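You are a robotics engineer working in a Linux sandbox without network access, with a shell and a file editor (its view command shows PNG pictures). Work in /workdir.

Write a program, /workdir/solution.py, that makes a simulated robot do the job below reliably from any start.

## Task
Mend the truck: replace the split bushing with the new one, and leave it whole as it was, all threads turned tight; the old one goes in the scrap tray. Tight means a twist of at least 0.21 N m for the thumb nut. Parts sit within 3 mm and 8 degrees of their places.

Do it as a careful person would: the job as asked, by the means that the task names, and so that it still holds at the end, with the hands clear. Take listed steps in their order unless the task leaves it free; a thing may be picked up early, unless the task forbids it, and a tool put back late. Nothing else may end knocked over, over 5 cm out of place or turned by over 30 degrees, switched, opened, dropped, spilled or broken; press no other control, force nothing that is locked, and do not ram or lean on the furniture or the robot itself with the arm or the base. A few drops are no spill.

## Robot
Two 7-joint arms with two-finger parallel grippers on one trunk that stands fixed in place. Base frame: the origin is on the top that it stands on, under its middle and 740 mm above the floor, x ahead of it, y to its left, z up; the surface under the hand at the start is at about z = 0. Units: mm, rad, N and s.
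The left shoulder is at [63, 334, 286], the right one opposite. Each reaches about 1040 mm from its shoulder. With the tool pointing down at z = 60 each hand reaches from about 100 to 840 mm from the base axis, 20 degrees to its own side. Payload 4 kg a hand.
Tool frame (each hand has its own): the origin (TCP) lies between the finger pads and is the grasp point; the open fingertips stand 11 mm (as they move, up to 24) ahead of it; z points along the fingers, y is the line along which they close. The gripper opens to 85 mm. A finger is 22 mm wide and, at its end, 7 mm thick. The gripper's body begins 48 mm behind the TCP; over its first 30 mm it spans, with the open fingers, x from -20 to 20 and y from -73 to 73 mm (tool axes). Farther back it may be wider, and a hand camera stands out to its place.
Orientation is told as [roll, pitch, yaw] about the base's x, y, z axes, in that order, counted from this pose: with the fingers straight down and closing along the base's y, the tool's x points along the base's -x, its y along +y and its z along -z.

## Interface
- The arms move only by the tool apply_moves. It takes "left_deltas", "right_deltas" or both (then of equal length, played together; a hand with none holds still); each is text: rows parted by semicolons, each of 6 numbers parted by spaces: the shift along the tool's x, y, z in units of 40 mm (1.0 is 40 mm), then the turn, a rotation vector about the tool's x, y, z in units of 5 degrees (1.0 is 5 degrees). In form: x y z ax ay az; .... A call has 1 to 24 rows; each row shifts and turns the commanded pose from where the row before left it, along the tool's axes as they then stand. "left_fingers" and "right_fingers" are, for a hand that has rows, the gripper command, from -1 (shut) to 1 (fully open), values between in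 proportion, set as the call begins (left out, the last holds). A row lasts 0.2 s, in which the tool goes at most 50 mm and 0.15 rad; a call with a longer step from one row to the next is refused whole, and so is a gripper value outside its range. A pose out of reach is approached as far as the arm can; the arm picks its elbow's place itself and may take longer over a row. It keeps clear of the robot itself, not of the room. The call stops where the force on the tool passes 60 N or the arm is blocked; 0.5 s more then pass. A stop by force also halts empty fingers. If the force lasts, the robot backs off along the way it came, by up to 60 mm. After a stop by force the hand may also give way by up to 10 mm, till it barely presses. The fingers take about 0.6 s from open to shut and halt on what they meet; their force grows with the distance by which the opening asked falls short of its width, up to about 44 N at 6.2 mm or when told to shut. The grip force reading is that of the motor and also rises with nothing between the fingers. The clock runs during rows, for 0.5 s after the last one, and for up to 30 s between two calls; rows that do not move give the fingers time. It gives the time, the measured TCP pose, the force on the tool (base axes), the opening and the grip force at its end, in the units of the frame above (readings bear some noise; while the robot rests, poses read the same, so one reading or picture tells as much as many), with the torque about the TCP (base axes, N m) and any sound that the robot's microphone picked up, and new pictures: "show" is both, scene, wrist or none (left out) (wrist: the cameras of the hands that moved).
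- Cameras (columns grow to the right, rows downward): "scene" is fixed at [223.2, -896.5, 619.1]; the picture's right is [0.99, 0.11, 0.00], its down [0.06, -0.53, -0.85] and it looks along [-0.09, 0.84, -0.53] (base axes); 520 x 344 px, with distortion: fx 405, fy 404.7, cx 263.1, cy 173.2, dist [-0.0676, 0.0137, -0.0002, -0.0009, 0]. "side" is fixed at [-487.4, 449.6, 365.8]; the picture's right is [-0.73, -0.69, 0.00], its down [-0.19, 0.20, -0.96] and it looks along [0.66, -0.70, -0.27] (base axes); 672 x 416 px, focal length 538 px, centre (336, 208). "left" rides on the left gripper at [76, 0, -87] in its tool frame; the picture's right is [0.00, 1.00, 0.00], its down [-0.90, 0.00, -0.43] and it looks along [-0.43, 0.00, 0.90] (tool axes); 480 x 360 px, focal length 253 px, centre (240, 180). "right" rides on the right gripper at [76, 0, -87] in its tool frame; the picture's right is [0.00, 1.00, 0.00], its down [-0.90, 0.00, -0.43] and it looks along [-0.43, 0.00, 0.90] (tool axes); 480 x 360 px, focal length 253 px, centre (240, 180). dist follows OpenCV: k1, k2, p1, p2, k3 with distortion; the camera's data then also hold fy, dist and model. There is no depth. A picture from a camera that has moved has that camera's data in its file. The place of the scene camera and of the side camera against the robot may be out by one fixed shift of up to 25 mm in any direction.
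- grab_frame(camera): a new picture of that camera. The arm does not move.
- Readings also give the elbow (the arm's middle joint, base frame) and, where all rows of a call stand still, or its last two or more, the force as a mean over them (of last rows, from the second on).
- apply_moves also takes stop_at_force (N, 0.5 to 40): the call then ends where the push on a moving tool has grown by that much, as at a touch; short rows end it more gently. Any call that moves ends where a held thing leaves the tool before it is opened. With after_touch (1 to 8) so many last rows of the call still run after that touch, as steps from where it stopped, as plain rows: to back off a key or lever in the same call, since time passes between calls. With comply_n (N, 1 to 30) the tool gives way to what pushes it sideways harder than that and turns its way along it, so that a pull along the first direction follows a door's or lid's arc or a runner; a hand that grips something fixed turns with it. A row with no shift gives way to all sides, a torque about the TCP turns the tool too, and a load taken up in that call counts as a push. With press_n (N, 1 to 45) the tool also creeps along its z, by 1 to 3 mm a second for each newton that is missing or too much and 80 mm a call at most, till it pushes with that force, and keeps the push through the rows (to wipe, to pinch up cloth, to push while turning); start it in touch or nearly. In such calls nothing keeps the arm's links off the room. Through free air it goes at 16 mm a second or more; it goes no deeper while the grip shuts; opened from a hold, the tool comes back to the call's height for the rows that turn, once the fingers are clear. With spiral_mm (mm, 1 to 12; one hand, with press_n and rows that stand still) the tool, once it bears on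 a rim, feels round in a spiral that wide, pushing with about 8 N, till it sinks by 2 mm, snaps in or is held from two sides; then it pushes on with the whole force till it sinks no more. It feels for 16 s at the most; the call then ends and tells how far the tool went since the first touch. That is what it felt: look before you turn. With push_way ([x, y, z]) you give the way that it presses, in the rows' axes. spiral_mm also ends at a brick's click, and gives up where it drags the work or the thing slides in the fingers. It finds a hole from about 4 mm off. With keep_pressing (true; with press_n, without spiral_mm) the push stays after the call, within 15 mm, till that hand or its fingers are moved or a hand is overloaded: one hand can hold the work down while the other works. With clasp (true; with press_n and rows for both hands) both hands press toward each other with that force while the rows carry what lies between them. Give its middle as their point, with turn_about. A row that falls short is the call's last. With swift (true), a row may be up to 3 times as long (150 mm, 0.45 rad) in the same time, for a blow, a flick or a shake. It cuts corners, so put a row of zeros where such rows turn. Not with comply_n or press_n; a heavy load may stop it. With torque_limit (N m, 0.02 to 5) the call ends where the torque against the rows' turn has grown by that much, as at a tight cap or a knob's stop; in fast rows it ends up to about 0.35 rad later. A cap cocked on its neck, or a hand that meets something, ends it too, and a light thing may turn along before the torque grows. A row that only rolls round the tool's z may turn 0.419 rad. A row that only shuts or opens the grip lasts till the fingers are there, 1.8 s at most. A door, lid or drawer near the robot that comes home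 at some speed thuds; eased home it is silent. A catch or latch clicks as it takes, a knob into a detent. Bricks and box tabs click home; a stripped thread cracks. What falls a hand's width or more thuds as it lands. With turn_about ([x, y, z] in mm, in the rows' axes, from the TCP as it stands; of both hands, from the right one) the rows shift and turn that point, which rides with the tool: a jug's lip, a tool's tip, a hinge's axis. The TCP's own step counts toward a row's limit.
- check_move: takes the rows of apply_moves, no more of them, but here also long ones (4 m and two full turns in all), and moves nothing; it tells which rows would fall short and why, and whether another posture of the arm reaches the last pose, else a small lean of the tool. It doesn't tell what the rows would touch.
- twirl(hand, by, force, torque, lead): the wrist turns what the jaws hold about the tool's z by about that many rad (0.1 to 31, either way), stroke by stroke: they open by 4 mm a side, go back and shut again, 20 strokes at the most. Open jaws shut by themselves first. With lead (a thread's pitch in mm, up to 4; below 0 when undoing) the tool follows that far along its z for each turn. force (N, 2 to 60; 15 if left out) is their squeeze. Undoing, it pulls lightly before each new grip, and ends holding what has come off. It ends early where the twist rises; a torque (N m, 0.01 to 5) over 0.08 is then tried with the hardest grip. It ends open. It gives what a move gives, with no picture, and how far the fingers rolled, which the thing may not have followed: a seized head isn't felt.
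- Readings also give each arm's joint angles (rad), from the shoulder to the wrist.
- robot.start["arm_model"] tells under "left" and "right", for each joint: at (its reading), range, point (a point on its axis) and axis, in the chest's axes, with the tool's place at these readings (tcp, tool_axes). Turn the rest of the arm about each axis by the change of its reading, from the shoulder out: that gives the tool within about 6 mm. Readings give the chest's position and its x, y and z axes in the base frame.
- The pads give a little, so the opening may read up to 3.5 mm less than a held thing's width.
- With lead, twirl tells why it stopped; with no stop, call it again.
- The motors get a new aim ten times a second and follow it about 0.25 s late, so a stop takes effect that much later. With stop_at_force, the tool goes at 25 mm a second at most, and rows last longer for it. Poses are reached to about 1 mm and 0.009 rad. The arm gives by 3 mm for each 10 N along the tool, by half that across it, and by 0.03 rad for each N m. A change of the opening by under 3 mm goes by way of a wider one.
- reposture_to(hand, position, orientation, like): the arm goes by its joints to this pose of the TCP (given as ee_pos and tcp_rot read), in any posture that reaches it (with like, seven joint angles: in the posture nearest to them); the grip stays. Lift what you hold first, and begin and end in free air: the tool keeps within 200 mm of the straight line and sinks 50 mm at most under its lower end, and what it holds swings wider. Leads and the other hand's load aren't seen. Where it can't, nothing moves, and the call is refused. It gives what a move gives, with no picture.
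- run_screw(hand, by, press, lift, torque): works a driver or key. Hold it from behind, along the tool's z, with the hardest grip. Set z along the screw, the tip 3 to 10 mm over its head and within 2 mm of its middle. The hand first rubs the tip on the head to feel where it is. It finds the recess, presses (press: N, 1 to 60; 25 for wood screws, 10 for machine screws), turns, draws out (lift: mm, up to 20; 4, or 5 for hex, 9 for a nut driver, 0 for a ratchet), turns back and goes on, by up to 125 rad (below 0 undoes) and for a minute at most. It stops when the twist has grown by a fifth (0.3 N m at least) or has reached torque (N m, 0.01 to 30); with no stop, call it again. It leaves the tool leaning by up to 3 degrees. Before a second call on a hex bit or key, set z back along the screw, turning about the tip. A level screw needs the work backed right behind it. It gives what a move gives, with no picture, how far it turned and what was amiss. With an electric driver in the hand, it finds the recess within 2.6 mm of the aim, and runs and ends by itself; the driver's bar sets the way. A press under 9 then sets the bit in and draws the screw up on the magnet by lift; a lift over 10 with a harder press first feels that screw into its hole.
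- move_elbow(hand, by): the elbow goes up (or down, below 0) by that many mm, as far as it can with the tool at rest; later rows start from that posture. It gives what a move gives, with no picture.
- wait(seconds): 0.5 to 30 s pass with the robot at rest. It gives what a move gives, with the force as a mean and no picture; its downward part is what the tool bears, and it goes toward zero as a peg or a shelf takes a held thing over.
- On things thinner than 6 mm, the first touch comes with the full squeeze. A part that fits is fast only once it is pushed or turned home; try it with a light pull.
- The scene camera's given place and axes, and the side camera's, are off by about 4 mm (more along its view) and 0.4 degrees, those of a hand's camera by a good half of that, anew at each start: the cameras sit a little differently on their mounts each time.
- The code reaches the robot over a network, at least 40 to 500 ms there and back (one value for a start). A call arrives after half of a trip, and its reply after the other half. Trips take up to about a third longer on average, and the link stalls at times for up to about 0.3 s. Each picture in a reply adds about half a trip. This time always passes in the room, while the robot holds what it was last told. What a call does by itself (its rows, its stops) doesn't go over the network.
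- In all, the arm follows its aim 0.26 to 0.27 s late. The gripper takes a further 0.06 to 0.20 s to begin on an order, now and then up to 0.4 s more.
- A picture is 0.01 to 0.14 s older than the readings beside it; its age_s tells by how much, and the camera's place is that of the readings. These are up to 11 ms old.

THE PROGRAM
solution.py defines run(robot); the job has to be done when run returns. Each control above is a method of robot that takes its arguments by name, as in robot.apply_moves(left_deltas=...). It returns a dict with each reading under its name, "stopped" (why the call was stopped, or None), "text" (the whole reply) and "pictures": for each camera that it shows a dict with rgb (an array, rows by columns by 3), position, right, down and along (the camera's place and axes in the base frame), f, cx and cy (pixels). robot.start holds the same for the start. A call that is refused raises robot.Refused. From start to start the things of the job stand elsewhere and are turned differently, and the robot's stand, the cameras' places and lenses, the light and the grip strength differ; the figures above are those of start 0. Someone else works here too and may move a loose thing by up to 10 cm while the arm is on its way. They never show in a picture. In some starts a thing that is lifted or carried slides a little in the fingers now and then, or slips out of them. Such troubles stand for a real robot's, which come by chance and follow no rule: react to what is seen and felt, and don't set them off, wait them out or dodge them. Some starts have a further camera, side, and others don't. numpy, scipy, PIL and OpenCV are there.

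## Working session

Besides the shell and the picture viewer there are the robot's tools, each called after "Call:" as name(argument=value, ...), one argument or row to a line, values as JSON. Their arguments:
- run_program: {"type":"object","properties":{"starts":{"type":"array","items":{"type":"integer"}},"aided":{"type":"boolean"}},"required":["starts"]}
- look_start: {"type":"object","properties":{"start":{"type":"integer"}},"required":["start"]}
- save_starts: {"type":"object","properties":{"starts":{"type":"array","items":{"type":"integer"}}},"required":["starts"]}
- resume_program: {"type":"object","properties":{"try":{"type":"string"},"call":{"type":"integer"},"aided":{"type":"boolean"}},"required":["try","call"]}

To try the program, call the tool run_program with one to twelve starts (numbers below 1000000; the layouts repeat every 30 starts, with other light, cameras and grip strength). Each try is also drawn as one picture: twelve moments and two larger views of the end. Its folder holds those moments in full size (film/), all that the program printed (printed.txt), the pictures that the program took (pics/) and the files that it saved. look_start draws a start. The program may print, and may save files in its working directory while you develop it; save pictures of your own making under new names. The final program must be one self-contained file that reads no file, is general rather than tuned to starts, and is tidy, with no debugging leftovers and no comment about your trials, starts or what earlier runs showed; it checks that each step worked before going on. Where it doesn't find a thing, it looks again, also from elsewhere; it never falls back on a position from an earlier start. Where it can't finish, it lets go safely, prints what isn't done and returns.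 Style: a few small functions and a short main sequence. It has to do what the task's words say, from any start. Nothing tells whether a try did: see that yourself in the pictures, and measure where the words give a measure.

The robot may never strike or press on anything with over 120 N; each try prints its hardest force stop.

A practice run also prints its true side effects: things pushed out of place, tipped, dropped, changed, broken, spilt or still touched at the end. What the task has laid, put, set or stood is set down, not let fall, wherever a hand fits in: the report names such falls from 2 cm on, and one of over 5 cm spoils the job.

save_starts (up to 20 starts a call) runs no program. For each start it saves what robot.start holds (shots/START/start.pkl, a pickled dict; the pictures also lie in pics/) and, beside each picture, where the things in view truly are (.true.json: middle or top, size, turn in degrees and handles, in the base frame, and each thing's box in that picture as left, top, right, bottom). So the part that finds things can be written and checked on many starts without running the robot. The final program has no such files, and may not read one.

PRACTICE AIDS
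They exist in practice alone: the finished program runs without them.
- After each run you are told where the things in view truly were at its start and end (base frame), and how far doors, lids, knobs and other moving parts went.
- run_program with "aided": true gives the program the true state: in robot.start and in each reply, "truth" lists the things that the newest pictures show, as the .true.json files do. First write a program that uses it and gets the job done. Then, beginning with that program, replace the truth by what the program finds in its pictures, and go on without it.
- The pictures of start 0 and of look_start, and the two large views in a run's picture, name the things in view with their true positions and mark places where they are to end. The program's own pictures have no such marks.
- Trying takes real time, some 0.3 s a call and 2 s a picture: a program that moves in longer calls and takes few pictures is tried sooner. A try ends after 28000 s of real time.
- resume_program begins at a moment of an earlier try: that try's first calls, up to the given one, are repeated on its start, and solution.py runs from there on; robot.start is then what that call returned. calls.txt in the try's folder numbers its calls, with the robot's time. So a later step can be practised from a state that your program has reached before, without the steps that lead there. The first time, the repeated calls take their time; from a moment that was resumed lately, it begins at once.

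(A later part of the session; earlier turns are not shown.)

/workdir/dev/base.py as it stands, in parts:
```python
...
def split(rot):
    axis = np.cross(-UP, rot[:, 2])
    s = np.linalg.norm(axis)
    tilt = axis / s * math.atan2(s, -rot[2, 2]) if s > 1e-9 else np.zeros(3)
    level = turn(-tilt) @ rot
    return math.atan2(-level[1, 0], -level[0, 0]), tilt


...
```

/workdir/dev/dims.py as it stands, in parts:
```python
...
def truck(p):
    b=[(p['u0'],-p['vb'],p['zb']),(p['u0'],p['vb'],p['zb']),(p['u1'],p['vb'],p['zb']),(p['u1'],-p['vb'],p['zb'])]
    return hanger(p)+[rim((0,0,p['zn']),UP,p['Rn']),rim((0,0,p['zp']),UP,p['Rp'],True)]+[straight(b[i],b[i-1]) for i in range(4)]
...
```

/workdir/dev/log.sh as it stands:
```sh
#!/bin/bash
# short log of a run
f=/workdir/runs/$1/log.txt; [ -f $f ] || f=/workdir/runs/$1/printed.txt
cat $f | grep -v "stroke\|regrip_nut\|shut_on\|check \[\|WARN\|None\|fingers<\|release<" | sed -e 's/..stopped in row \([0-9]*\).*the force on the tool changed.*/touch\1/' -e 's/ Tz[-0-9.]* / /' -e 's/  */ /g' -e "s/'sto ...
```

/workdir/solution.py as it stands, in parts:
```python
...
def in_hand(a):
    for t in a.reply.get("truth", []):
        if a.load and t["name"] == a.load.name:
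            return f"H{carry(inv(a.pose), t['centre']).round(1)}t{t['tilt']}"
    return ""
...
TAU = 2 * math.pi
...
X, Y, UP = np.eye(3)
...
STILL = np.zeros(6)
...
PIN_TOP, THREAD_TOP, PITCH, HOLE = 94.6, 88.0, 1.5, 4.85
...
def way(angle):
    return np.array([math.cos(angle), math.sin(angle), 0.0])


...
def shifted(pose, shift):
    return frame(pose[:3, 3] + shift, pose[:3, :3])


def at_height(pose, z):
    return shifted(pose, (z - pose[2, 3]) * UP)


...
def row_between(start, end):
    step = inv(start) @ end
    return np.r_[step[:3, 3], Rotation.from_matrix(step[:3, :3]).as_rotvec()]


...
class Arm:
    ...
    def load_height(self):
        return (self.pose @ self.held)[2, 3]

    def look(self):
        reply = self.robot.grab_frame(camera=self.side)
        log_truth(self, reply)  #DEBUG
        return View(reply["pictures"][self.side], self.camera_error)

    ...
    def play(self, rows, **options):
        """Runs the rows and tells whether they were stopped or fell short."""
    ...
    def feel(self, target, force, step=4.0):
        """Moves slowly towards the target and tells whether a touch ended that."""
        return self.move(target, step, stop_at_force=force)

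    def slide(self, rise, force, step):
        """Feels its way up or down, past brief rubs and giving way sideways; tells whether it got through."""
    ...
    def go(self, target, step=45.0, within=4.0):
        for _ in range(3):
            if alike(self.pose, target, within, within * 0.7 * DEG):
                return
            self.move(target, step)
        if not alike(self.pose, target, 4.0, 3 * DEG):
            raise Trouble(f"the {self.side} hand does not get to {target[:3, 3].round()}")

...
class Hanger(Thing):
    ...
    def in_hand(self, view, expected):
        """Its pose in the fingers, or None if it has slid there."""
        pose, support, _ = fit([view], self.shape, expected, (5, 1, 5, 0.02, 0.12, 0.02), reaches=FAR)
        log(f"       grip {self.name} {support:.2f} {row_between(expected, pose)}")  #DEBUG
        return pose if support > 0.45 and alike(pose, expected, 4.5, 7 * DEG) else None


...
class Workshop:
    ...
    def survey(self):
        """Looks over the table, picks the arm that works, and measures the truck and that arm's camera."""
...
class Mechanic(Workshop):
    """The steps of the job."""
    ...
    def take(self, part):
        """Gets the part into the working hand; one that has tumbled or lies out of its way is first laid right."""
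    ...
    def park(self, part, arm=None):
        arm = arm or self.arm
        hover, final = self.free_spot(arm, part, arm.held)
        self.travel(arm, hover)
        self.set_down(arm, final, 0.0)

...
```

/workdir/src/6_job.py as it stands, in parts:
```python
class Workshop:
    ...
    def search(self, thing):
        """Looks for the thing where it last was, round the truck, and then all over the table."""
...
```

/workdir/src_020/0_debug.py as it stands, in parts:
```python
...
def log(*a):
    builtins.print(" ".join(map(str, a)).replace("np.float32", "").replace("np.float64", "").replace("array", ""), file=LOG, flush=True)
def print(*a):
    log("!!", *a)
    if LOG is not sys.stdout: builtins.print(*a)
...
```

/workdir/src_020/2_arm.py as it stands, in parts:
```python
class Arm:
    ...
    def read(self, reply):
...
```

View /workdir/viz/s.png

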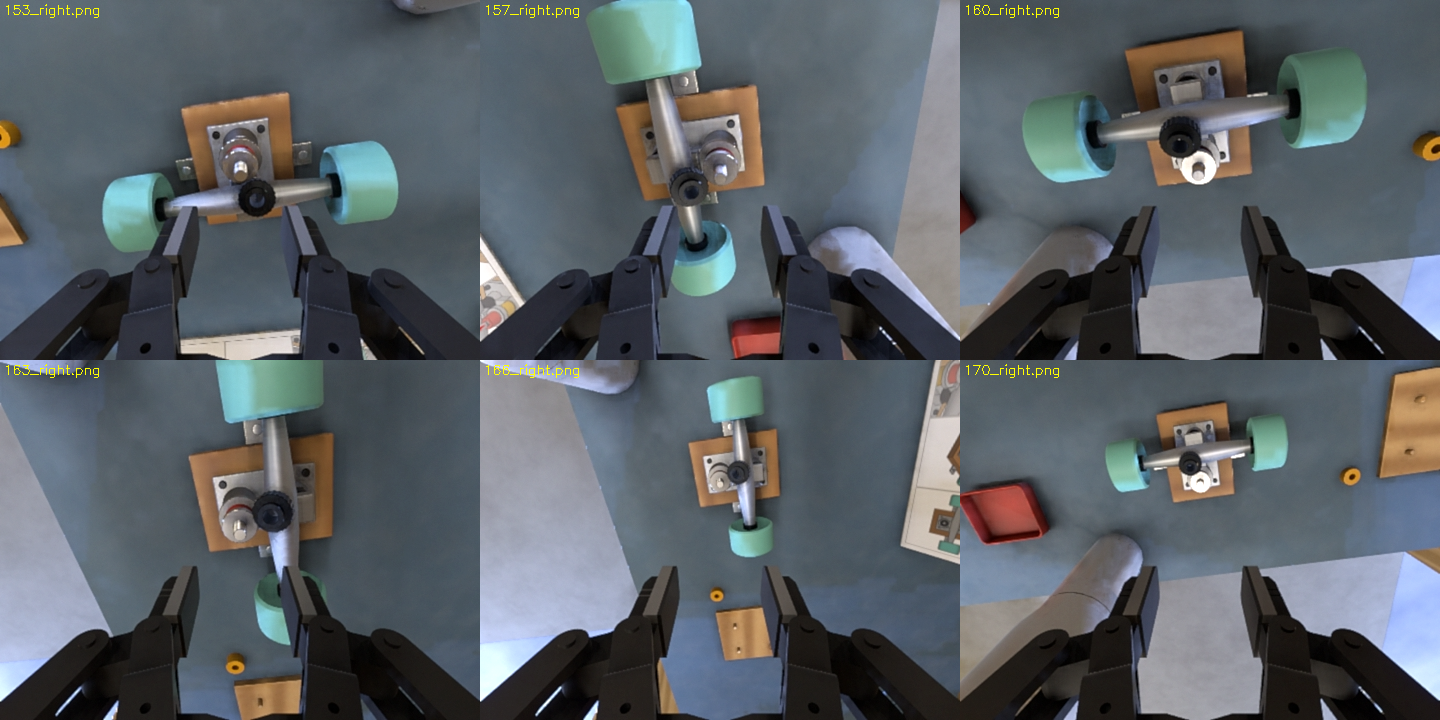

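```bash
cd /workdir && python - <<'E'
import json
L=[json.loads(l) for l in open('runs/021_start68/looks.jsonl')]
last=None
for i,l in enumerate(L):
    t=[(t['centre'],t['yaw']) for t in l['truth'] if t['name']=='leaflet']
    if t and t!=last: print(i,l['caller'],l['load'],[round(r[3]) for r in l['pose'][:3]],t); last=t
E
for s in 70 71; do echo; bash dev/log.sh 021_start$s | grep -B42 "does not go down" | grep -v "look \|travel\|set_down\|chosen\|find " | cut -c1-140; done
```

```text
0 survey None [352, 19, 340] [([529.0, -226.0, 133.0], -63.0)]
19 hover_over None [680, -589, 85] [([543.0, -229.0, 133.0], -60.0)]

 537.0 find_pin<thread r 3 [ 280.3 -361. 124.8] e[-0.1 -2.1 0.7] y45.2 t4.9 F[-0.2 -0.3 -0.2] w22.9 H[ 1.2 0.1 21. ]t1 
 538.3 find_pin<thread r 2 [ 280.7 -360. 124.4] e[ 0.3 -1.1 0.3] y45.2 t4.9 F[0.3 0.4 1. ] w22.9 H[ 0.1 0.4 20.5]t1 
 539.5 find_pin<thread r 2 [ 280.8 -359.6 124.5] e[ 0.4 -0.7 0.4] y45.2 t5.2 F[ 0.3 -0.3 0.3] w22.9 H[ 0.4 0.3 20.6]t0 
 541.1 find_pin<thread r 8 [ 280.8 -358.5 121.1] e[0.3 0.6 4.9] y45.2 t5.2 F[0.4 0.1 0.9] w22.9 H[ 0.5 0.2 20.2]t1 touch4
 542.4 find_pin<thread r 2 [ 279.4 -357.6 123.8] e[-0.3 -0.5 -0.3] y45.2 t5.2 F[ 0.2 0.1 -0.1] w22.9 H[ 0.1 0. 20.9]t1 
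 544.4 find_pin<thread r 8 [ 278.6 -357.1 120.8] e[-1. 0.2 4.8] y45.2 t5.2 F[ 0.1 -0.7 0.3] w22.9 H[ 0.7 -0.2 19.9]t1 touch6
 545.6 find_pin<thread r 2 [ 278.7 -356.1 124.8] e[0.7 0.1 0.7] y45.7 t4.9 F[-0.5 0.1 -0.7] w22.9 H[ 0.8 -0.3 20.9]t1 
 546.8 find_pin<thread r 2 [ 278.6 -356.1 124.8] e[0.6 0.1 0.7] y45.2 t5.3 F[-0.1 0.4 0. ] w22.9 H[ 0.6 -0.2 20.9]t1 
 548.0 find_pin<thread r 2 [ 277.2 -356.2 123.6] e[-0.8 -0. -0.5] y45.2 t5.3 F[-0.2 0. -0.2] w22.9 H[ 0.2 -0.4 20.7]t1 
 549.9 find_pin<thread r 8 [ 277.7 -356.2 121.2] e[-0.1 -0. 5.2] y45.2 t5.3 F[-0.8 0.3 0.9] w22.9 H[ 0.6 -0.1 20.3]t1 touch5
 551.1 find_pin<thread r 2 [ 276.6 -357.6 124.4] e[ 0.4 -1.1 0.3] y45.2 t5.3 F[-0.3 -0.5 -0.4] w22.9 H[ 0.2 0.1 20.5]t1 
 552.4 find_pin<thread r 2 [ 276.6 -356.3 124.3] e[0.4 0.2 0.2] y45.2 t5.3 F[ 0.1 -0.2 0.1] w22.9 H[ 0.5 -0.1 20.4]t1 
 554.1 find_pin<thread r 8 [ 277.1 -356.4 121.2] e[0.8 0. 5. ] y45.2 t5.3 F[ 0. -0.1 0.3] w22.9 H[ 0.7 0.4 20.4]t1 touch4
 555.3 find_pin<thread r 2 [ 276.2 -357.9 124.7] e[1.3 0.1 0.6] y45.7 t4.9 F[-0.6 -0.1 0.4] w22.9 H[ 1.3 -0. 20.9]t1 
 556.5 find_pin<thread r 2 [ 274.9 -358.1 124.3] e[-0. -0.1 0.2] y45.7 t4.9 F[0. 0.3 0.3] w22.9 H[ 0.9 -0.1 20.5]t1 
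 557.8 find_pin<thread r 2 [ 274.9 -358. 124.3] e[-0. -0. 0.2] y45.2 t5.3 F[ 0.9 -0.2 0.8] w22.9 H[ 0.9 -0.1 20.5]t1 
 559.6 find_pin<thread r 8 [ 273.7 -357.9 121.6] e[-1.2 0.1 5.4] y45.2 t5.3 F[0.2 0.1 0.1] w22.9 H[ 0.8 -0.3 20.8]t1 touch5
 560.9 find_pin<thread r 2 [ 276.2 -360.3 124. ] e[ 1.3 -0.4 -0.1] y45.1 t4.9 F[-0.2 0.2 0.6] w22.9 H[ 0.3 -0.2 21.1]t1 
 562.1 find_pin<thread r 2 [ 274.9 -360.2 123.6] e[-0. -0.3 -0.5] y45.1 t4.9 F[-0.2 -0.3 0.4] w22.9 H[ 0.9 0.2 20.7]t1 
 564.0 find_pin<thread r 8 [ 275.4 -360.3 121.3] e[ 0.5 -0.3 5.3] y45.1 t4.9 F[-0.4 0.5 0.2] w22.9 H[ 0.5 -0.1 20.4]t1 touch6
 565.3 find_pin<thread r 2 [ 275.3 -362. 124.1] e[-0.9 -0.6 -0. ] y45.7 t5.2 F[-0.6 -0.1 -0.3] w22.9 H[ 0.5 -0.5 20.2]t1 
 566.5 find_pin<thread r 2 [ 275.1 -360.8 124. ] e[-1.1 0.6 -0.1] y45.7 t5.3 F[0.2 0. 0.2] w22.9 H[ 1.2 -0. 20.2]t1 
 567.7 find_pin<thread r 2 [ 276.1 -360.7 123.9] e[-0.1 0.7 -0.2] y45.2 t5.3 F[ 0.5 -0.1 0. ] w22.9 H[ 0.5 0.6 20. ]t1 
 569.3 find_pin<thread r 8 [ 276.8 -362.1 121.4] e[ 0.7 -0.9 5.4] y45.2 t5.2 F[-0.4 0.8 -0.3] w22.9 H[ 0.8 -0.1 20.6]t1 touch4
 570.5 find_pin<thread r 2 [ 278. -360.9 124.6] e[-0. 0.8 0.5] y45.3 t4.9 F[-0.5 -0.4 -0.4] w22.9 H[ 1.1 -0.2 20.8]t1 
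 571.8 find_pin<thread r 2 [ 277.9 -361.1 124.6] e[-0.1 0.6 0.5] y45.3 t4.9 F[0.2 0.1 0.1] w22.9 H[ 0.9 -0.1 20.8]t1 
 573.0 find_pin<thread r 2 [ 278.1 -362.1 123.4] e[ 0.1 -0.4 -0.7] y45.3 t5.2 F[-0.7 0.2 -0.9] w22.9 H[ 1. 0.2 20.6]t1 
 574.7 find_pin<thread r 8 [ 278.5 -362.1 121.4] e[ 0.4 -0.3 5.5] y45.2 t5.2 F[0.3 0.7 0.4] w22.9 H[ 0.5 -0.2 20.5]t1 touch5
 576.0 find_pin<thread r 2 [ 278.8 -360.3 123.8] e[-0.9 0.4 -0.3] y45.3 t5.2 F[0. 0.1 0.3] w22.9 H[ 0.6 0.1 20.9]t1 
 577.2 find_pin<thread r 2 [ 279.9 -360.3 124.7] e[0.2 0.4 0.6] y45.2 t5.2 F[-0.6 0.9 -0.7] w22.9 H[ 0.7 0.2 20.8]t1 
 578.4 find_pin<thread r 2 [ 279.8 -360.3 124.7] e[0.1 0.4 0.6] y45.2 t5.2 F[ 0.6 -0.1 -1.5] w22.9 H[ 0.6 0.1 20.8]t1 
 580.3 find_pin<thread r 8 [ 279.6 -359.7 121.3] e[-0.1 0.9 5. ] y45.2 t5.2 F[-0.8 -0.2 -0.2] w22.9 H[ 0.9 -0.5 20.5]t1 touch6
 582.1 slide<thread r 5 [ 279.6 -360.1 136.2] e[ 0.2 -0.3 1.1] y45.3 t5.2 F[0. 0.1 0. ] w22.9 H[ 0.6 -0.2 20.3]t1 
!! Trying again: the cone bushing does not go down the kingpin.

 598.2 find_pin<thread r 2 [ 278.5 -360.4 123.2] e[-0.8 -0.6 0.6] y-134.8 t5.0 F[ 0.9 -0.7 0.6] w26.9 H[ 1.1 0.1 21.2]t0 
 599.5 find_pin<thread r 2 [ 279.6 -360.1 123.1] e[ 0.3 -0.3 0.5] y-134.7 t5.0 F[-0.6 0.4 -0.5] w26.9 H[ 0.8 0.2 21.1]t0 
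 601.2 find_pin<thread r 8 [ 279.4 -360.3 119.4] e[ 0. -0.4 4.6] y-134.7 t5.0 F[-0.5 -0.2 -0.2] w26.9 H[ 0.4 -0.5 21.4]t1 touch5
 602.7 find_pin<thread r 3 [ 278.5 -358. 122.9] e[-0.1 0. 0.3] y-135.3 t4.6 F[0.7 0. 0.2] w26.9 H[ 0.7 0.3 21.9]t0 
 604.0 find_pin<thread r 2 [ 278.2 -358.1 123.5] e[-0.4 -0.1 0.9] y-134.8 t4.6 F[ 0.2 0. -0.8] w26.9 H[ 0.9 0.4 21.5]t0 
 605.3 find_pin<thread r 2 [ 277.8 -357.1 122.4] e[-0.8 0.9 -0.2] y-134.8 t4.6 F[ 0.2 -0.2 -0.3] w26.9 H[ 0.5 0. 21.4]t0 
 607.1 find_pin<thread r 8 [ 278.1 -358.3 119.3] e[-0.3 -0.5 4.7] y-134.8 t4.6 F[0.2 0.5 0.4] w26.9 H[ 1.1 0.4 21.3]t1 touch5
 608.4 find_pin<thread r 2 [ 276.2 -357.3 122.6] e[-0.8 -0.2 -0. ] y-134.7 t5.0 F[-0.6 0.8 -0.8] w26.9 H[ 0.5 -0.3 21.6]t1 
 609.7 find_pin<thread r 2 [ 277.2 -356.9 123.6] e[0.2 0.2 1. ] y-134.7 t5.0 F[-0.3 -0.2 0. ] w26.9 H[ 0.3 -0. 21.7]t1 
 611.0 find_pin<thread r 2 [ 277.1 -357. 123.6] e[0.1 0.1 1. ] y-134.7 t5.0 F[ 0.7 0.9 -0.1] w26.9 H[ 0.4 -0. 21.6]t1 
 612.9 find_pin<thread r 8 [ 278.1 -356.2 119.5] e[1.1 0.9 4.6] y-134.7 t5.0 F[-0.1 0.5 0. ] w26.9 H[ 0.5 -0.2 21.5]t1 touch5
 614.4 find_pin<thread r 3 [ 275.2 -357. 122.9] e[0.1 0.4 0.3] y-135.3 t4.6 F[-0.2 0.1 -0.5] w26.9 H[ 0.9 0.5 21.9]t1 
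 615.6 find_pin<thread r 2 [ 275.3 -358.1 122.8] e[ 0.2 -0.7 0.2] y-135.3 t4.6 F[ 0.2 0.7 -1.6] w26.9 H[ 0.9 0.4 21.8]t1 
 616.9 find_pin<thread r 2 [ 275.1 -357.6 122.7] e[ 0. -0.2 0.1] y-134.7 t5.0 F[0.1 0.3 0. ] w26.9 H[ 0.8 -0.5 21.7]t1 
 618.8 find_pin<thread r 8 [ 274.4 -357.8 119.6] e[-0.7 -0.3 5. ] y-134.7 t5.0 F[ 0.3 -0.4 -0.1] w26.9 H[ 0.7 0.6 21.6]t1 touch5
 620.1 find_pin<thread r 2 [ 274.1 -359.3 122. ] e[ 0.2 -0.4 -0.6] y-134.8 t4.6 F[-0.9 0.5 -0.2] w26.9 H[ 0.4 -0.3 21. ]t1 
 621.4 find_pin<thread r 2 [ 274.3 -359.6 122.6] e[ 0.4 -0.7 -0. ] y-134.7 t4.6 F[0.3 0.2 0.9] w26.9 H[ 1.2 0. 21.6]t1 
 622.6 find_pin<thread r 2 [ 274.4 -359.6 122.7] e[ 0.5 -0.7 0.1] y-134.7 t4.6 F[-1. -0.6 0.3] w26.9 H[ 1.2 -0. 21.7]t1 
 624.6 find_pin<thread r 8 [ 274.8 -359.4 119.1] e[ 0.8 -0.3 4.5] y-134.8 t4.5 F[ 1.7 -0.9 0.6] w26.9 H[ 0.7 -0.2 21.1]t1 touch6
 625.9 find_pin<thread r 2 [ 272.7 -359.5 123.3] e[-1.2 1.3 0.7] y-134.8 t5.0 F[-0.5 -0.2 0.1] w26.9 H[ 1. -0.1 21.3]t1 
 627.2 find_pin<thread r 2 [ 273.2 -360.6 123.1] e[-0.7 0.2 0.5] y-134.7 t5.0 F[-0.1 -0.1 -0.5] w26.9 H[ 0.7 -0.6 21.1]t1 
 628.5 find_pin<thread r 2 [ 273.1 -360.3 121.9] e[-0.8 0.5 -0.7] y-134.7 t5.0 F[-0.7 -0.5 -0.5] w26.9 H[ 0.6 -0.3 21.9]t1 
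 630.1 find_pin<thread r 8 [ 273.7 -360.4 119.6] e[0.1 0.2 5.2] y-134.7 t5.0 F[0.2 0.3 0.6] w26.9 H[ 1. -0.1 21.6]t1 touch4
 631.4 find_pin<thread r 2 [ 275.3 -362.3 121.8] e[ 0.2 -0. -0.8] y-135.2 t4.7 F[-0.1 0.3 -0.9] w26.9 H[ 0.4 -0.3 21.8]t1 
 632.7 find_pin<thread r 2 [ 275.3 -362.3 121.7] e[ 0.2 -0. -0.9] y-135.2 t4.7 F[ 0.4 0.7 -0.7] w26.9 H[ 0.4 -0.3 21.7]t1 
 634.0 find_pin<thread r 2 [ 274.7 -361.3 122.8] e[-0.4 1. 0.2] y-134.7 t4.9 F[ 0.2 -0.4 0.1] w26.9 H[ 0.9 -0. 21.8]t1 
 635.9 find_pin<thread r 8 [ 274.6 -362.1 119.7] e[-0.4 -0.1 5. ] y-134.8 t4.9 F[-0.2 0.3 0.1] w26.9 H[ 0.8 0.2 21.7]t1 touch6
 637.2 find_pin<thread r 2 [ 276.3 -361.5 122.6] e[-0.7 1.1 -0. ] y-134.7 t5.0 F[ 0.7 0.7 -0.6] w26.9 H[ 1.3 0.1 21.6]t1 
 638.5 find_pin<thread r 2 [ 276.7 -362.2 122.4] e[-0.3 0.4 -0.2] y-134.7 t5.0 F[ 0.8 1.1 -0.6] w26.9 H[ 0.8 0.1 21.4]t1 
 640.3 find_pin<thread r 8 [ 277.9 -362.6 119.6] e[ 1. -0.1 5. ] y-134.7 t5.0 F[-0.2 0.7 0.5] w26.9 H[ 1. -0.4 21.6]t1 touch5
 641.6 find_pin<thread r 2 [ 278.4 -361.5 122.6] e[-0.2 0.1 -0. ] y-134.8 t4.5 F[-0.5 0.1 -1.1] w26.9 H[ 1. 0. 21.6]t1 
 643.5 find_pin<thread r 8 [ 279.2 -362. 119.3] e[ 0.6 -0.4 4.7] y-134.8 t4.5 F[ 0. 0. -0.1] w26.9 H[ 0.8 0.5 21.3]t1 touch5
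 645.4 slide<thread r 5 [ 279.1 -361.6 134.3] e[-0.1 0.4 0.7] y-134.8 t4.5 F[-0.2 -0.1 -0.8] w26.9 H[ 1.3 0.1 21.3]t1 
!! Trying again: the thick washer does not go down the kingpin.
```

```bash
cd /workdir && cat > dev/pk.py <<'E'
import re,glob,sys,numpy as np
np.set_printoptions(precision=1,suppress=True)
from scipy.spatial.transform import Rotation as R
allp=[]
for d in sorted(sum((glob.glob(f'/workdir/runs/{a}_*') for a in sys.argv[1:]),[])):
    lines=open(d+'/log.txt').read().split('\n'); out=[]; truck=None; cur=None
    for l in lines:
        if l.strip().startswith('truck ['): truck=np.array(re.findall(r'\[([^\]]*)\]',l)[0].split(),float)
        m=re.match(r'\s*grip (\w+ \w+)',l)
        if m: cur=dict(name=m[1],p=[],H=[],line=l); out.append(cur)
        m=re.search(r'find_pin<thread\s+\w\s*(\d+) \[([^\]]*)\] e\[[^\]]*\] y([-\d.]*) t([\d.]*).*H\[([^\]]*)\]',l)
        if m and cur is not None:
            cur['H'].append(np.array(m[5].split(),float))
            if int(m[1])>=7: cur['p'].append((np.array(m[2].split(),float),float(m[3]),float(m[4]),'stopped' in l))
    print(d[-11:],truck[:2],' '.join(f"{c['name'].split()[1 if 'bush' not in c['name'] else 0]}:{len(c['p'])}" for c in out))
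E
python dev/pk.py 021; grep -h "grip cone\|grip thick" runs/021_start7[01]/log.txt | cut -c1-150;  bash dev/log.sh 021_start70 | grep -m1 -A12 "grip cone" | cut -c1-150; bash dev/log.sh 021_start71 | grep -m1 -A12 "grip thick" | cut -c1-150
```

```text
021_start60 [ 139.6 -149.5] new:1 hanger:1 cone:1 washer:1 nut:1
021_start61 [ 139.8 -150. ] new:1 hanger:1 cone:1 washer:1 nut:1
021_start62 [ 139.9 -150.4] new:1 hanger:1 cone:1 washer:1 nut:1
021_start63 [ 275.2 -360.7] new:5 hanger:1 cone:5 washer:1 nut:1
021_start64 [ 276.4 -360.2] new:1 hanger:1 cone:1 washer:1 nut:1
021_start65 [ 275.6 -361.4] new:1 hanger:0 hanger:1 cone:6 washer:1 nut:1
021_start66 [ 276.4 -361.3] 
021_start67 [ 276.4 -360.2] 
021_start68 [ 345.9 -431.4] new:4 hanger:1 cone:0 cone:4 washer:1 nut:1
021_start69 [ 275.5 -361.1] new:1 hanger:1 cone:1 washer:1 nut:1
021_start70 [ 275.9 -360. ] new:1 hanger:1 cone:15 cone:13 washer:3 nut:2
021_start71 [ 276.  -361.2] new:1 hanger:1 cone:5 washer:15 washer:1 nut:1
       grip cone bushing [([0.4, 0.4])] [[0.54]]
       grip cone bushing [([-0.,  0.])] [[0.56]]
       grip thick washer [([-0.9, -0.9])] [[0.69]]
       grip cone bushing [([-0.4, -0.4])] [[0.62]]
       grip thick washer [([0. , 0.9])] [[0.69]]
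       grip thick washer [([-0.5, -0.5]), ([-18.1,  -2.7])] [[0.66, 0.33]]
 grip cone bushing [([0.4, 0.4])] [[0.54]]
 502.3 slide<find_pin r 4 [ 276.3 -357.4 126.1] e[-1.4 0.4 -0. ] y45.4 t5.0 F[ 0.5 -0.5 0.4] w22.9 H[ 0.3 -0.2 20.2]t0 
 503.5 find_pin<thread r 2 [ 276.6 -359.2 125.2] e[-1. -0.3 1.1] y45.3 t5.3 F[ 0. -0.1 0.1] w22.9 H[ 0.5 -0. 20.3]t0 
 504.8 find_pin<thread r 2 [ 276.7 -359.2 125.2] e[-0.9 -0.3 1.1] y45.3 t5.2 F[-0.6 0. -0.6] w22.9 H[ 0.6 0. 20.3]t0 
 506.1 find_pin<thread r 2 [ 276.7 -359.2 125.2] e[-0.9 -0.3 1.1] y45.3 t5.2 F[-0.5 0.3 -0.2] w22.9 H[ 0.6 0. 20.3]t0 
 508.6 find_pin<thread r 8 [ 277.3 -359.1 118.1] e[-0. -0.1 1.7] y45.2 t5.3 F[ 1. -0.1 -0.6] w22.9 H[ 1.1 0.3 20.3]t1 
 510.0 find_pin<thread r 3 [ 278.1 -359.2 124.9] e[-0.9 -0.3 0.8] y45.2 t5.3 F[-0.7 -0.6 -0.4] w22.9 H[ 0.9 0.2 20.1]t1 
 511.3 find_pin<thread r 2 [ 279. -358.9 124.7] e[0. 0. 0.6] y45.2 t5.3 F[-0.2 -0.7 0.3] w22.9 H[ 1.1 -0.1 19.9]t1 
 513.3 find_pin<thread r 8 [ 279.2 -359. 120.7] e[ 0.2 -0.1 4.4] y45.2 t5.3 F[ 0.2 0.6 -0.3] w22.9 H[ 1. 0.1 20.9]t1 touch6
 514.5 find_pin<thread r 2 [ 279.1 -358.1 123.1] e[ 1.1 -0.5 -1. ] y45.2 t5.3 F[0.7 0.1 0. ] w22.9 H[ 0.9 0.2 20.3]t1 
 515.7 find_pin<thread r 2 [ 279. -358.1 122.9] e[ 1. -0.5 -1.2] y45.2 t5.3 F[ 0.7 -0.3 -0.1] w22.9 H[ 0.9 0. 20.1]t1 
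 516.9 find_pin<thread r 2 [ 278.7 -358.1 123.2] e[ 0.7 -0.5 -0.9] y45.1 t5.0 F[ 0.1 0. -0.6] w22.9 H[ 0.8 -0.1 20.3]t0 
 518.9 find_pin<thread r 8 [ 276.8 -357.8 120.1] e[-1.4 -0.1 4.3] y45.1 t5.0 F[ 0.5 -0.4 0.3] w22.9 H[ 1.1 -0.2 20.3]t0 touch6
 grip thick washer [([0. , 0.9])] [[0.69]]
 560.4 slide<find_pin r 4 [ 277.2 -359.4 124.5] e[0.6 0.4 0.3] y-134.8 t5.0 F[0.2 0.1 0.3] w26.9 H[ 0.6 -0.4 21.5]t0 
 561.6 find_pin<thread r 2 [ 277.7 -359.6 123.4] e[1.2 0.2 0.8] y-134.8 t5.0 F[ 0.1 0.2 -0.1] w26.9 H[ 1.1 -0.2 21.4]t0 
 562.9 find_pin<thread r 2 [ 277.6 -359.3 124. ] e[1.1 0.5 1.4] y-134.8 t4.6 F[ 0.2 0.4 -0.1] w26.9 H[ 0.8 0. 21. ]t0 
 564.2 find_pin<thread r 2 [ 278. -359.8 123.5] e[1.5 0. 0.9] y-134.8 t4.6 F[-0.7 0.7 -0.4] w26.9 H[ 0.2 0.1 21.6]t0 
 566.6 find_pin<thread r 8 [ 277. -360.1 117.9] e[ 0.1 -0.3 3. ] y-134.8 t4.6 F[-0.9 0.6 -0.4] w26.9 H[ 0.4 -0.1 21.9]t0 touch8
 568.1 find_pin<thread r 3 [ 277.2 -360. 121.8] e[-0.7 -0.2 -0.8] y-134.8 t5.0 F[-0.2 -0.2 0. ] w26.9 H[ 1. 0.6 21.8]t0 
 569.3 find_pin<thread r 2 [ 278.2 -359.8 122.4] e[ 0.3 0. -0.2] y-134.8 t5.0 F[-0.7 -0.2 -0.5] w26.9 H[ 0.2 0. 21.5]t0 
 571.7 find_pin<thread r 8 [ 277.2 -359.6 118.2] e[-0.8 0.2 3.6] y-134.8 t5.0 F[-0.2 -0.2 -0.2] w26.9 H[ 1.4 0.2 21.2]t0 touch7
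 573.1 find_pin<thread r 3 [ 278.6 -358.1 122.5] e[ 1.7 0.4 -0.1] y-134.8 t4.6 F[-0.5 -1. 0.6] w26.9 H[ 0.7 0.2 21.5]t0 
 574.4 find_pin<thread r 2 [ 277.8 -358.5 122.5] e[ 0.9 -0. -0.1] y-134.8 t4.6 F[-0.4 0.1 -0.4] w26.9 H[ 0.8 -0.3 21.5]t0 
 575.7 find_pin<thread r 2 [ 277.8 -358.5 122.5] e[ 0.9 -0. -0.1] y-134.8 t4.6 F[-0.6 0.1 -0.5] w26.9 H[ 0.8 -0.3 21.5]t0 
 578.0 find_pin<thread r 8 [ 276.8 -359.2 118.1] e[-0.4 -0.7 3.5] y-134.8 t4.6 F[0.4 0. 0.2] w26.9 H[ 0.6 -0. 21.1]t0 touch7
```

```bash
cd /workdir && cat > dev/pk.py <<'E'
import re,glob,sys,numpy as np
np.set_printoptions(precision=1,suppress=True)
Hh=dict(new=7.5,cone=6,washer=3,nut=8,hanger=None)
for d in sorted(sum((glob.glob(f'/workdir/runs/{a}_*') for a in sys.argv[1:]),[])):
    lines=open(d+'/log.txt').read().split('\n'); out=[]; truck=None; cur=None
    for l in lines:
        if l.strip().startswith('truck ['): truck=np.array(re.findall(r'\[([^\]]*)\]',l)[0].split(),float)
        m=re.match(r'\s*grip (\w+) (\w+)',l)
        if m: cur=dict(name=m[1] if m[2]=='bushing' else m[2],p=[],H=[],line=l); out.append(cur)
        m=re.search(r'find_pin<thread\s+\w\s*(\d+) \[([^\]]*)\] e\[[^\]]*\] y([-\d.]*) t([\d.]*).*?(?:H\[([^\]]*)\]|$)',l)
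        if m and cur is not None:
            if m[5]: cur['H'].append(np.array(m[5].split(),float))
            if int(m[1])>=7: cur['p'].append((np.array(m[2].split(),float),float(m[3]),float(m[4]),'stopped' in l))
    for c in out:
        if len(c['p'])>1 and c['H'] and Hh[c['name']]:
            H=np.mean(c['H'],0); s=''
            for p,y,t,st in c['p'][:8]:
                y,t=np.radians([y,t]); ux=np.array([np.cos(y),np.sin(y)]); uy=np.array([-np.sin(y),np.cos(y)])
                xy=p[:2]+ux*(-H[0]*np.cos(t)-H[2]*np.sin(t))+uy*H[1]; z=p[2]-H[2]*np.cos(t)+H[0]*np.sin(t)-Hh[c['name']]
                s+=f" ({xy[0]%100:.1f},{-xy[1]%100:.1f}){z-94.6:+.1f}{'*' if st else 'ok'}"
            print(d[-2:],c['name'],truck[:2],s)
E
python dev/pk.py 021
```

```text
63 new [ 275.2 -360.7]  (76.4,60.4)-1.2* (76.3,60.5)-1.2* (75.7,59.4)-1.0* (75.5,59.9)-1.5* (75.4,60.8)-3.5ok
63 cone [ 275.2 -360.7]  (78.9,57.7)-0.7* (80.2,56.9)+0.4* (80.4,55.5)+0.9* (78.4,57.0)-0.1* (78.3,58.1)-2.8ok
65 cone [ 275.6 -361.4]  (75.7,60.0)-1.0* (78.5,59.8)+0.3* (76.2,59.2)-0.2* (75.3,59.3)-0.4* (75.3,60.9)-1.4* (76.1,61.2)-4.5ok
68 new [ 345.9 -431.4]  (49.6,33.3)-1.2* (50.2,33.3)-0.7* (49.5,33.1)-1.3* (48.7,33.3)-3.7ok
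68 cone [ 345.9 -431.4]  (46.5,31.4)-1.3* (49.0,31.1)+0.6* (47.6,28.9)+0.5* (45.5,31.2)-4.4ok
70 cone [ 275.9 -360. ]  (75.4,60.9)-2.8ok (77.3,60.8)-0.2* (75.0,59.5)-0.9* (76.0,59.7)-1.1* (74.5,61.4)-0.1* (76.4,61.9)-0.6* (79.0,60.3)+0.2* (76.8,58.9)-0.1*
70 cone [ 275.9 -360. ]  (76.5,59.5)-0.2* (77.3,59.8)-0.1* (77.1,57.8)+0.4* (75.2,59.7)-0.9* (75.3,60.4)-1.2* (76.5,61.1)-0.8* (79.3,59.3)+0.5* (78.5,58.0)+0.4*
70 washer [ 275.9 -360. ]  (79.1,57.8)-0.7* (79.9,57.8)-0.5* (79.3,57.4)-4.5ok
70 nut [ 275.9 -360. ]  (76.3,60.8)-0.9* (75.8,60.9)-4.1ok
71 cone [ 276.  -361.2]  (76.2,60.4)-1.6* (78.2,60.3)+0.3* (75.5,59.1)-0.4* (75.5,59.6)-0.7* (75.1,60.4)-3.2ok
71 washer [ 276.  -361.2]  (78.7,58.3)-1.1* (79.1,57.7)-0.8* (78.5,57.4)-0.9* (78.8,57.1)-0.8* (77.0,58.8)+0.0* (78.3,58.7)-1.0* (81.2,58.4)+0.4* (79.8,56.5)+0.3*
```

```bash
cd /workdir && cat > dev/x3.py <<'E'


def wiggle(arm, radius, press):
    start = arm.aim
    places = [radius * min(i / 5, 1, (20 - i) / 2) * way(i * TAU / 8) - press * min(0.4 + i / 20, 1) * UP for i in range(1, 21)]
    poses = [start] + [shifted(start, place) for place in places]
    arm.play([row_between(p, q) for p, q in zip(poses, poses[1:])] + [STILL] * 3)


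def run(robot):
    job = Mechanic(robot)
    job.survey()
    arm = job.arm
    for part in (job.nut, job.washer, job.cone):
        job.take(part)
        seat = arm.pose @ arm.held
        seen = part.in_hand(arm.look(), seat)
        k = 0
        for radius, press in ((1.5, 3), (2.2, 3), (2.2, 4.5)):
            res = []
            for off in (0.9, 1.3, 1.7, 2.1, 2.6):
                k += 1
                arm.go(at_height(shifted(seat, off * way(2.4 * k)), PIN_TOP + 3) @ inv(arm.held), 4, within=0.7)
                touched = arm.feel(shifted(arm.aim, -8 * UP), 4, step=1.2)
                before, actual = arm.load_height(), norm((arm.pose @ arm.held - seat)[:2, 3])
                if touched:
                    wiggle(arm, radius, press)
                res.append(f"{actual:.1f}:{before - PIN_TOP:+.1f}>{arm.load_height() - PIN_TOP:+.1f} F{arm.force.round(0)}" if touched else f"{actual:.1f}:in")
                arm.slide(PIN_TOP + 3 - arm.load_height(), 12, 3)
            print(part.name, radius, press, " | ".join(res))
        arm.slide(12, 12, 4)
        job.park(part)
E
cat src/*.py dev/x3.py > solution.py
```

```text
(no output)
```

Call:
run_program(
  starts=[70,60],
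  aided=true,
)

```text
start 70: the program ran to its end; ended at 796 s after 387 calls; force stops 0; side effects: none; picture: runs/022_start70/film.png
truly, at the start (base frame, mm): new bushing middle [451.0, -450.0, 8.0], turned 178.0 degrees; wheel hanger middle [293.0, -344.0, 67.0], turned -45.0 degrees; cone bushing middle [276.0, -361.0, 67.0], turned -45.0 degrees; thick washer middle [276.0, -361.0, 76.0], turned -45.0 degrees; thumb nut middle [276.0, -361.0, 87.0], turned -45.0 degrees; split bushing middle [276.0, -361.0, 48.0], turned -45.0 degrees; leaflet middle [455.0, -149.0, 133.0], turned -48.0 degrees; peg board middle [537.0, -594.0, 11.0], turned -45.0 degrees
truly, at the end (base frame, mm): new bushing middle [451.0, -450.0, 8.0], turned 178.0 degrees; wheel hanger middle [293.0, -343.0, 66.0], turned -44.0 degrees; cone bushing middle [160.0, -80.0, 6.0], turned 30.0 degrees; thick washer middle [619.0, -441.0, 3.0], turned -57.0 degrees; thumb nut middle [239.0, -160.0, 8.0], turned 144.0 degrees; split bushing middle [276.0, -361.0, 48.0], turned -45.0 degrees; truck scrap top [28.0, -141.0, 4.0], turned -45.0 degrees; scrap tray middle [28.0, -141.0, 14.0], turned -45.0 degrees; sun stick middle [262.0, 106.0, 9.0], turned -134.0 degrees; leaflet middle [455.0, -149.0, 133.0], turned -48.0 degrees
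thumb nut 1.5 3 0.5:in | 0.7:in | 0.6:-0.6>-3.3 F[ 0.  1. -0.] | 1.9:+0.1>-2.4 F[ 4. -1. -0.] | 1.6:-0.2>-3.4 F[-0. -0. -1.]
thumb nut 2.2 3 1.2:+0.7>-2.5 F[ 0. -1.  0.] | 0.7:in | 1.2:+0.2>-3.7 F[-3.  0. -0.] | 2.4:+0.0>-0.8 F[ 2. -1.  5.] | 2.7:+0.5>-2.9 F[-2.  5.  1.]
thumb nut 2.2 4.5 0.4:in | 1.3:in | 1.3:-1.1>-6.9 F[-5.  2.  1.] | 0.4:-0.6>-4.9 F[ 1. -2. -0.] | 2.7:+0.2>-4.6 F[ 0.  3. -0.]
thick washer 1.5 3 1.6:in | 1.0:+0.3>-3.7 F[-2.  2.  0.] | 1.3:-1.2>-2.3 F[-5. -2.  7.] | 2.0:+0.5>-2.3 F[-0.  3.  0.] | 2.6:+0.3>-0.9 F[-0. -0.  9.]
thick washer 2.2 3 0.4:-0.7>-3.5 F[-2.  2. -1.] | 1.0:-0.5>-2.8 F[ 0.  3. -0.] | 1.9:-0.4>-0.7 F[-0.  2.  6.] | 2.1:in | 1.7:-0.7>-0.6 F[2. 2. 8.]
thick washer 2.2 4.5 1.2:-0.8>-1.3 F[ 1. -1. 11.] | 0.6:-1.2>-7.2 F[ 0.  7. -0.] | 1.4:-1.4>-1.7 F[ 1.  1. 11.] | 2.3:-2.8>-7.3 F[-0. -2. -0.] | 2.2:-1.4>-1.8 F[ 1.  0. 11.]
cone bushing 1.5 3 1.2:in | 1.1:-0.9>-3.7 F[-2.  3. -0.] | 1.3:-0.1>-4.8 F[-4. -3.  1.] | 1.5:in | 2.3:+0.1>+0.0 F[-2.  0. 12.]
cone bushing 2.2 3 0.8:-1.1>-4.0 F[-4. -3.  0.] | 1.1:-0.8>-4.1 F[-1.  1. -0.] | 2.5:-0.0>-3.7 F[-5. -3.  2.] | 3.3:+0.5>-3.1 F[ 5. -3. -1.] | 2.8:+0.4>-0.0 F[ 3.  3. 10.]
cone bushing 2.2 4.5 0.9:-0.7>-4.9 F[-3. -2. -2.] | 1.4:in | 2.4:+0.3>+0.3 F[ 2.  2. 14.] | 1.9:+0.1>-5.9 F[-3. -6.  1.] | 3.2:+0.8>-4.0 F[1. 6. 0.]

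start 60: the program ran to its end; ended at 707 s after 384 calls; force stops 0; side effects: none; picture: runs/022_start60/film.png
truly, at the start (base frame, mm): new bushing middle [31.0, -220.0, 8.0], turned 78.0 degrees; wheel hanger middle [164.0, -150.0, 67.0], turned -90.0 degrees; cone bushing middle [140.0, -150.0, 67.0], turned -90.0 degrees; thick washer middle [140.0, -150.0, 76.0], turned -90.0 degrees; thumb nut middle [140.0, -150.0, 87.0], turned -90.0 degrees; split bushing middle [140.0, -150.0, 48.0], turned -90.0 degrees; truck scrap top [120.0, 180.0, 4.0], turned -90.0 degrees; leaflet middle [478.0, -199.0, 133.0], turned -73.0 degrees; peg board middle [160.0, -500.0, 11.0], turned -90.0 degrees; sun stick middle [460.0, 190.0, 9.0], turned -179.0 degrees
truly, at the end (base frame, mm): new bushing middle [31.0, -220.0, 8.0], turned 78.0 degrees; wheel hanger middle [165.0, -150.0, 66.0], turned -89.0 degrees; cone bushing middle [261.0, 140.0, 6.0], turned -29.0 degrees; thick washer middle [160.0, 40.0, 3.0], turned -179.0 degrees; thumb nut middle [259.0, 40.0, 8.0], turned 168.0 degrees; split bushing middle [140.0, -150.0, 48.0], turned -90.0 degrees; truck scrap top [120.0, 180.0, 4.0], turned -90.0 degrees; scrap tray middle [120.0, 180.0, 14.0], turned -90.0 degrees; sun stick middle [460.0, 190.0, 9.0], turned -179.0 degrees; leaflet middle [478.0, -199.0, 133.0], turned -73.0 degrees; peg board middle [160.0, -500.0, 11.0], turned -90.0 degrees
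thumb nut 1.5 3 0.8:+0.3>-2.3 F[ 2. -2. -0.] | 0.9:-0.1>-2.6 F[2. 2. 0.] | 2.1:+1.4>-1.8 F[-2. -2.  0.] | 3.1:+1.2>-2.2 F[2. 0. 0.] | 3.2:+1.3>+1.2 F[2. 1. 6.]
thumb nut 2.2 3 0.5:in | 0.1:in | 1.1:+2.4>+0.2 F[-2. -0.  0.] | 0.3:-3.8>-3.9 F[ 4. -1.  2.] | 1.3:+2.6>-1.1 F[ 0.  0. -1.]
thumb nut 2.2 4.5 0.2:-3.4>-3.5 F[-2.  1.  8.] | 0.4:-3.5>-3.6 F[1. 0. 7.] | 0.8:+2.5>-0.6 F[-3. -0. -0.] | 2.9:+3.5>-0.6 F[ 1. -3. -0.] | 0.8:+0.1>-3.1 F[-2.  5.  2.]
thick washer 1.5 3 0.8:-1.4>-4.6 F[0. 2. 1.] | 2.1:-0.4>-0.5 F[1. 1. 7.] | 1.0:-1.8>-4.2 F[-3. -0.  1.] | 0.6:-1.3>-4.3 F[3. 4. 1.] | 1.9:-0.4>-0.5 F[-1.  2.  6.]
thick washer 2.2 3 0.9:in | 1.4:-0.1>-3.2 F[-0.  3.  1.] | 2.1:-0.5>-4.9 F[-4.  1.  0.] | 2.2:-0.1>-4.4 F[ 2.  1. -0.] | 2.0:-0.5>-0.6 F[2. 2. 5.]
thick washer 2.2 4.5 1.2:-2.0>-5.9 F[-0.  1.  0.] | 0.6:-1.1>-6.3 F[ 1.  2. -0.] | 1.4:-0.4>-2.0 F[-2.  3.  4.] | 1.9:in | 2.1:-0.4>-0.4 F[-0.  1.  8.]
cone bushing 1.5 3 0.8:in | 1.9:-0.0>-0.4 F[ 2. -1.  6.] | 1.5:in | 2.2:-0.0>-0.1 F[-1. -1.  6.] | 2.7:-0.3>-0.2 F[ 0. -0.  6.]
cone bushing 2.2 3 0.9:-0.9>-2.9 F[ 2. -2. -0.] | 2.1:+0.2>-3.4 F[ 2.  3. -0.] | 1.9:in | 2.9:+0.1>+0.2 F[-0.  0.  5.] | 3.1:+0.0>-2.6 F[-2.  4. -0.]
cone bushing 2.2 4.5 1.6:in | 1.5:+0.2>-4.6 F[4. 3. 1.] | 1.5:in | 2.4:-0.1>-5.3 F[ 3. -2.  0.] | 2.8:-0.0>-0.0 F[0. 1. 6.]
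```

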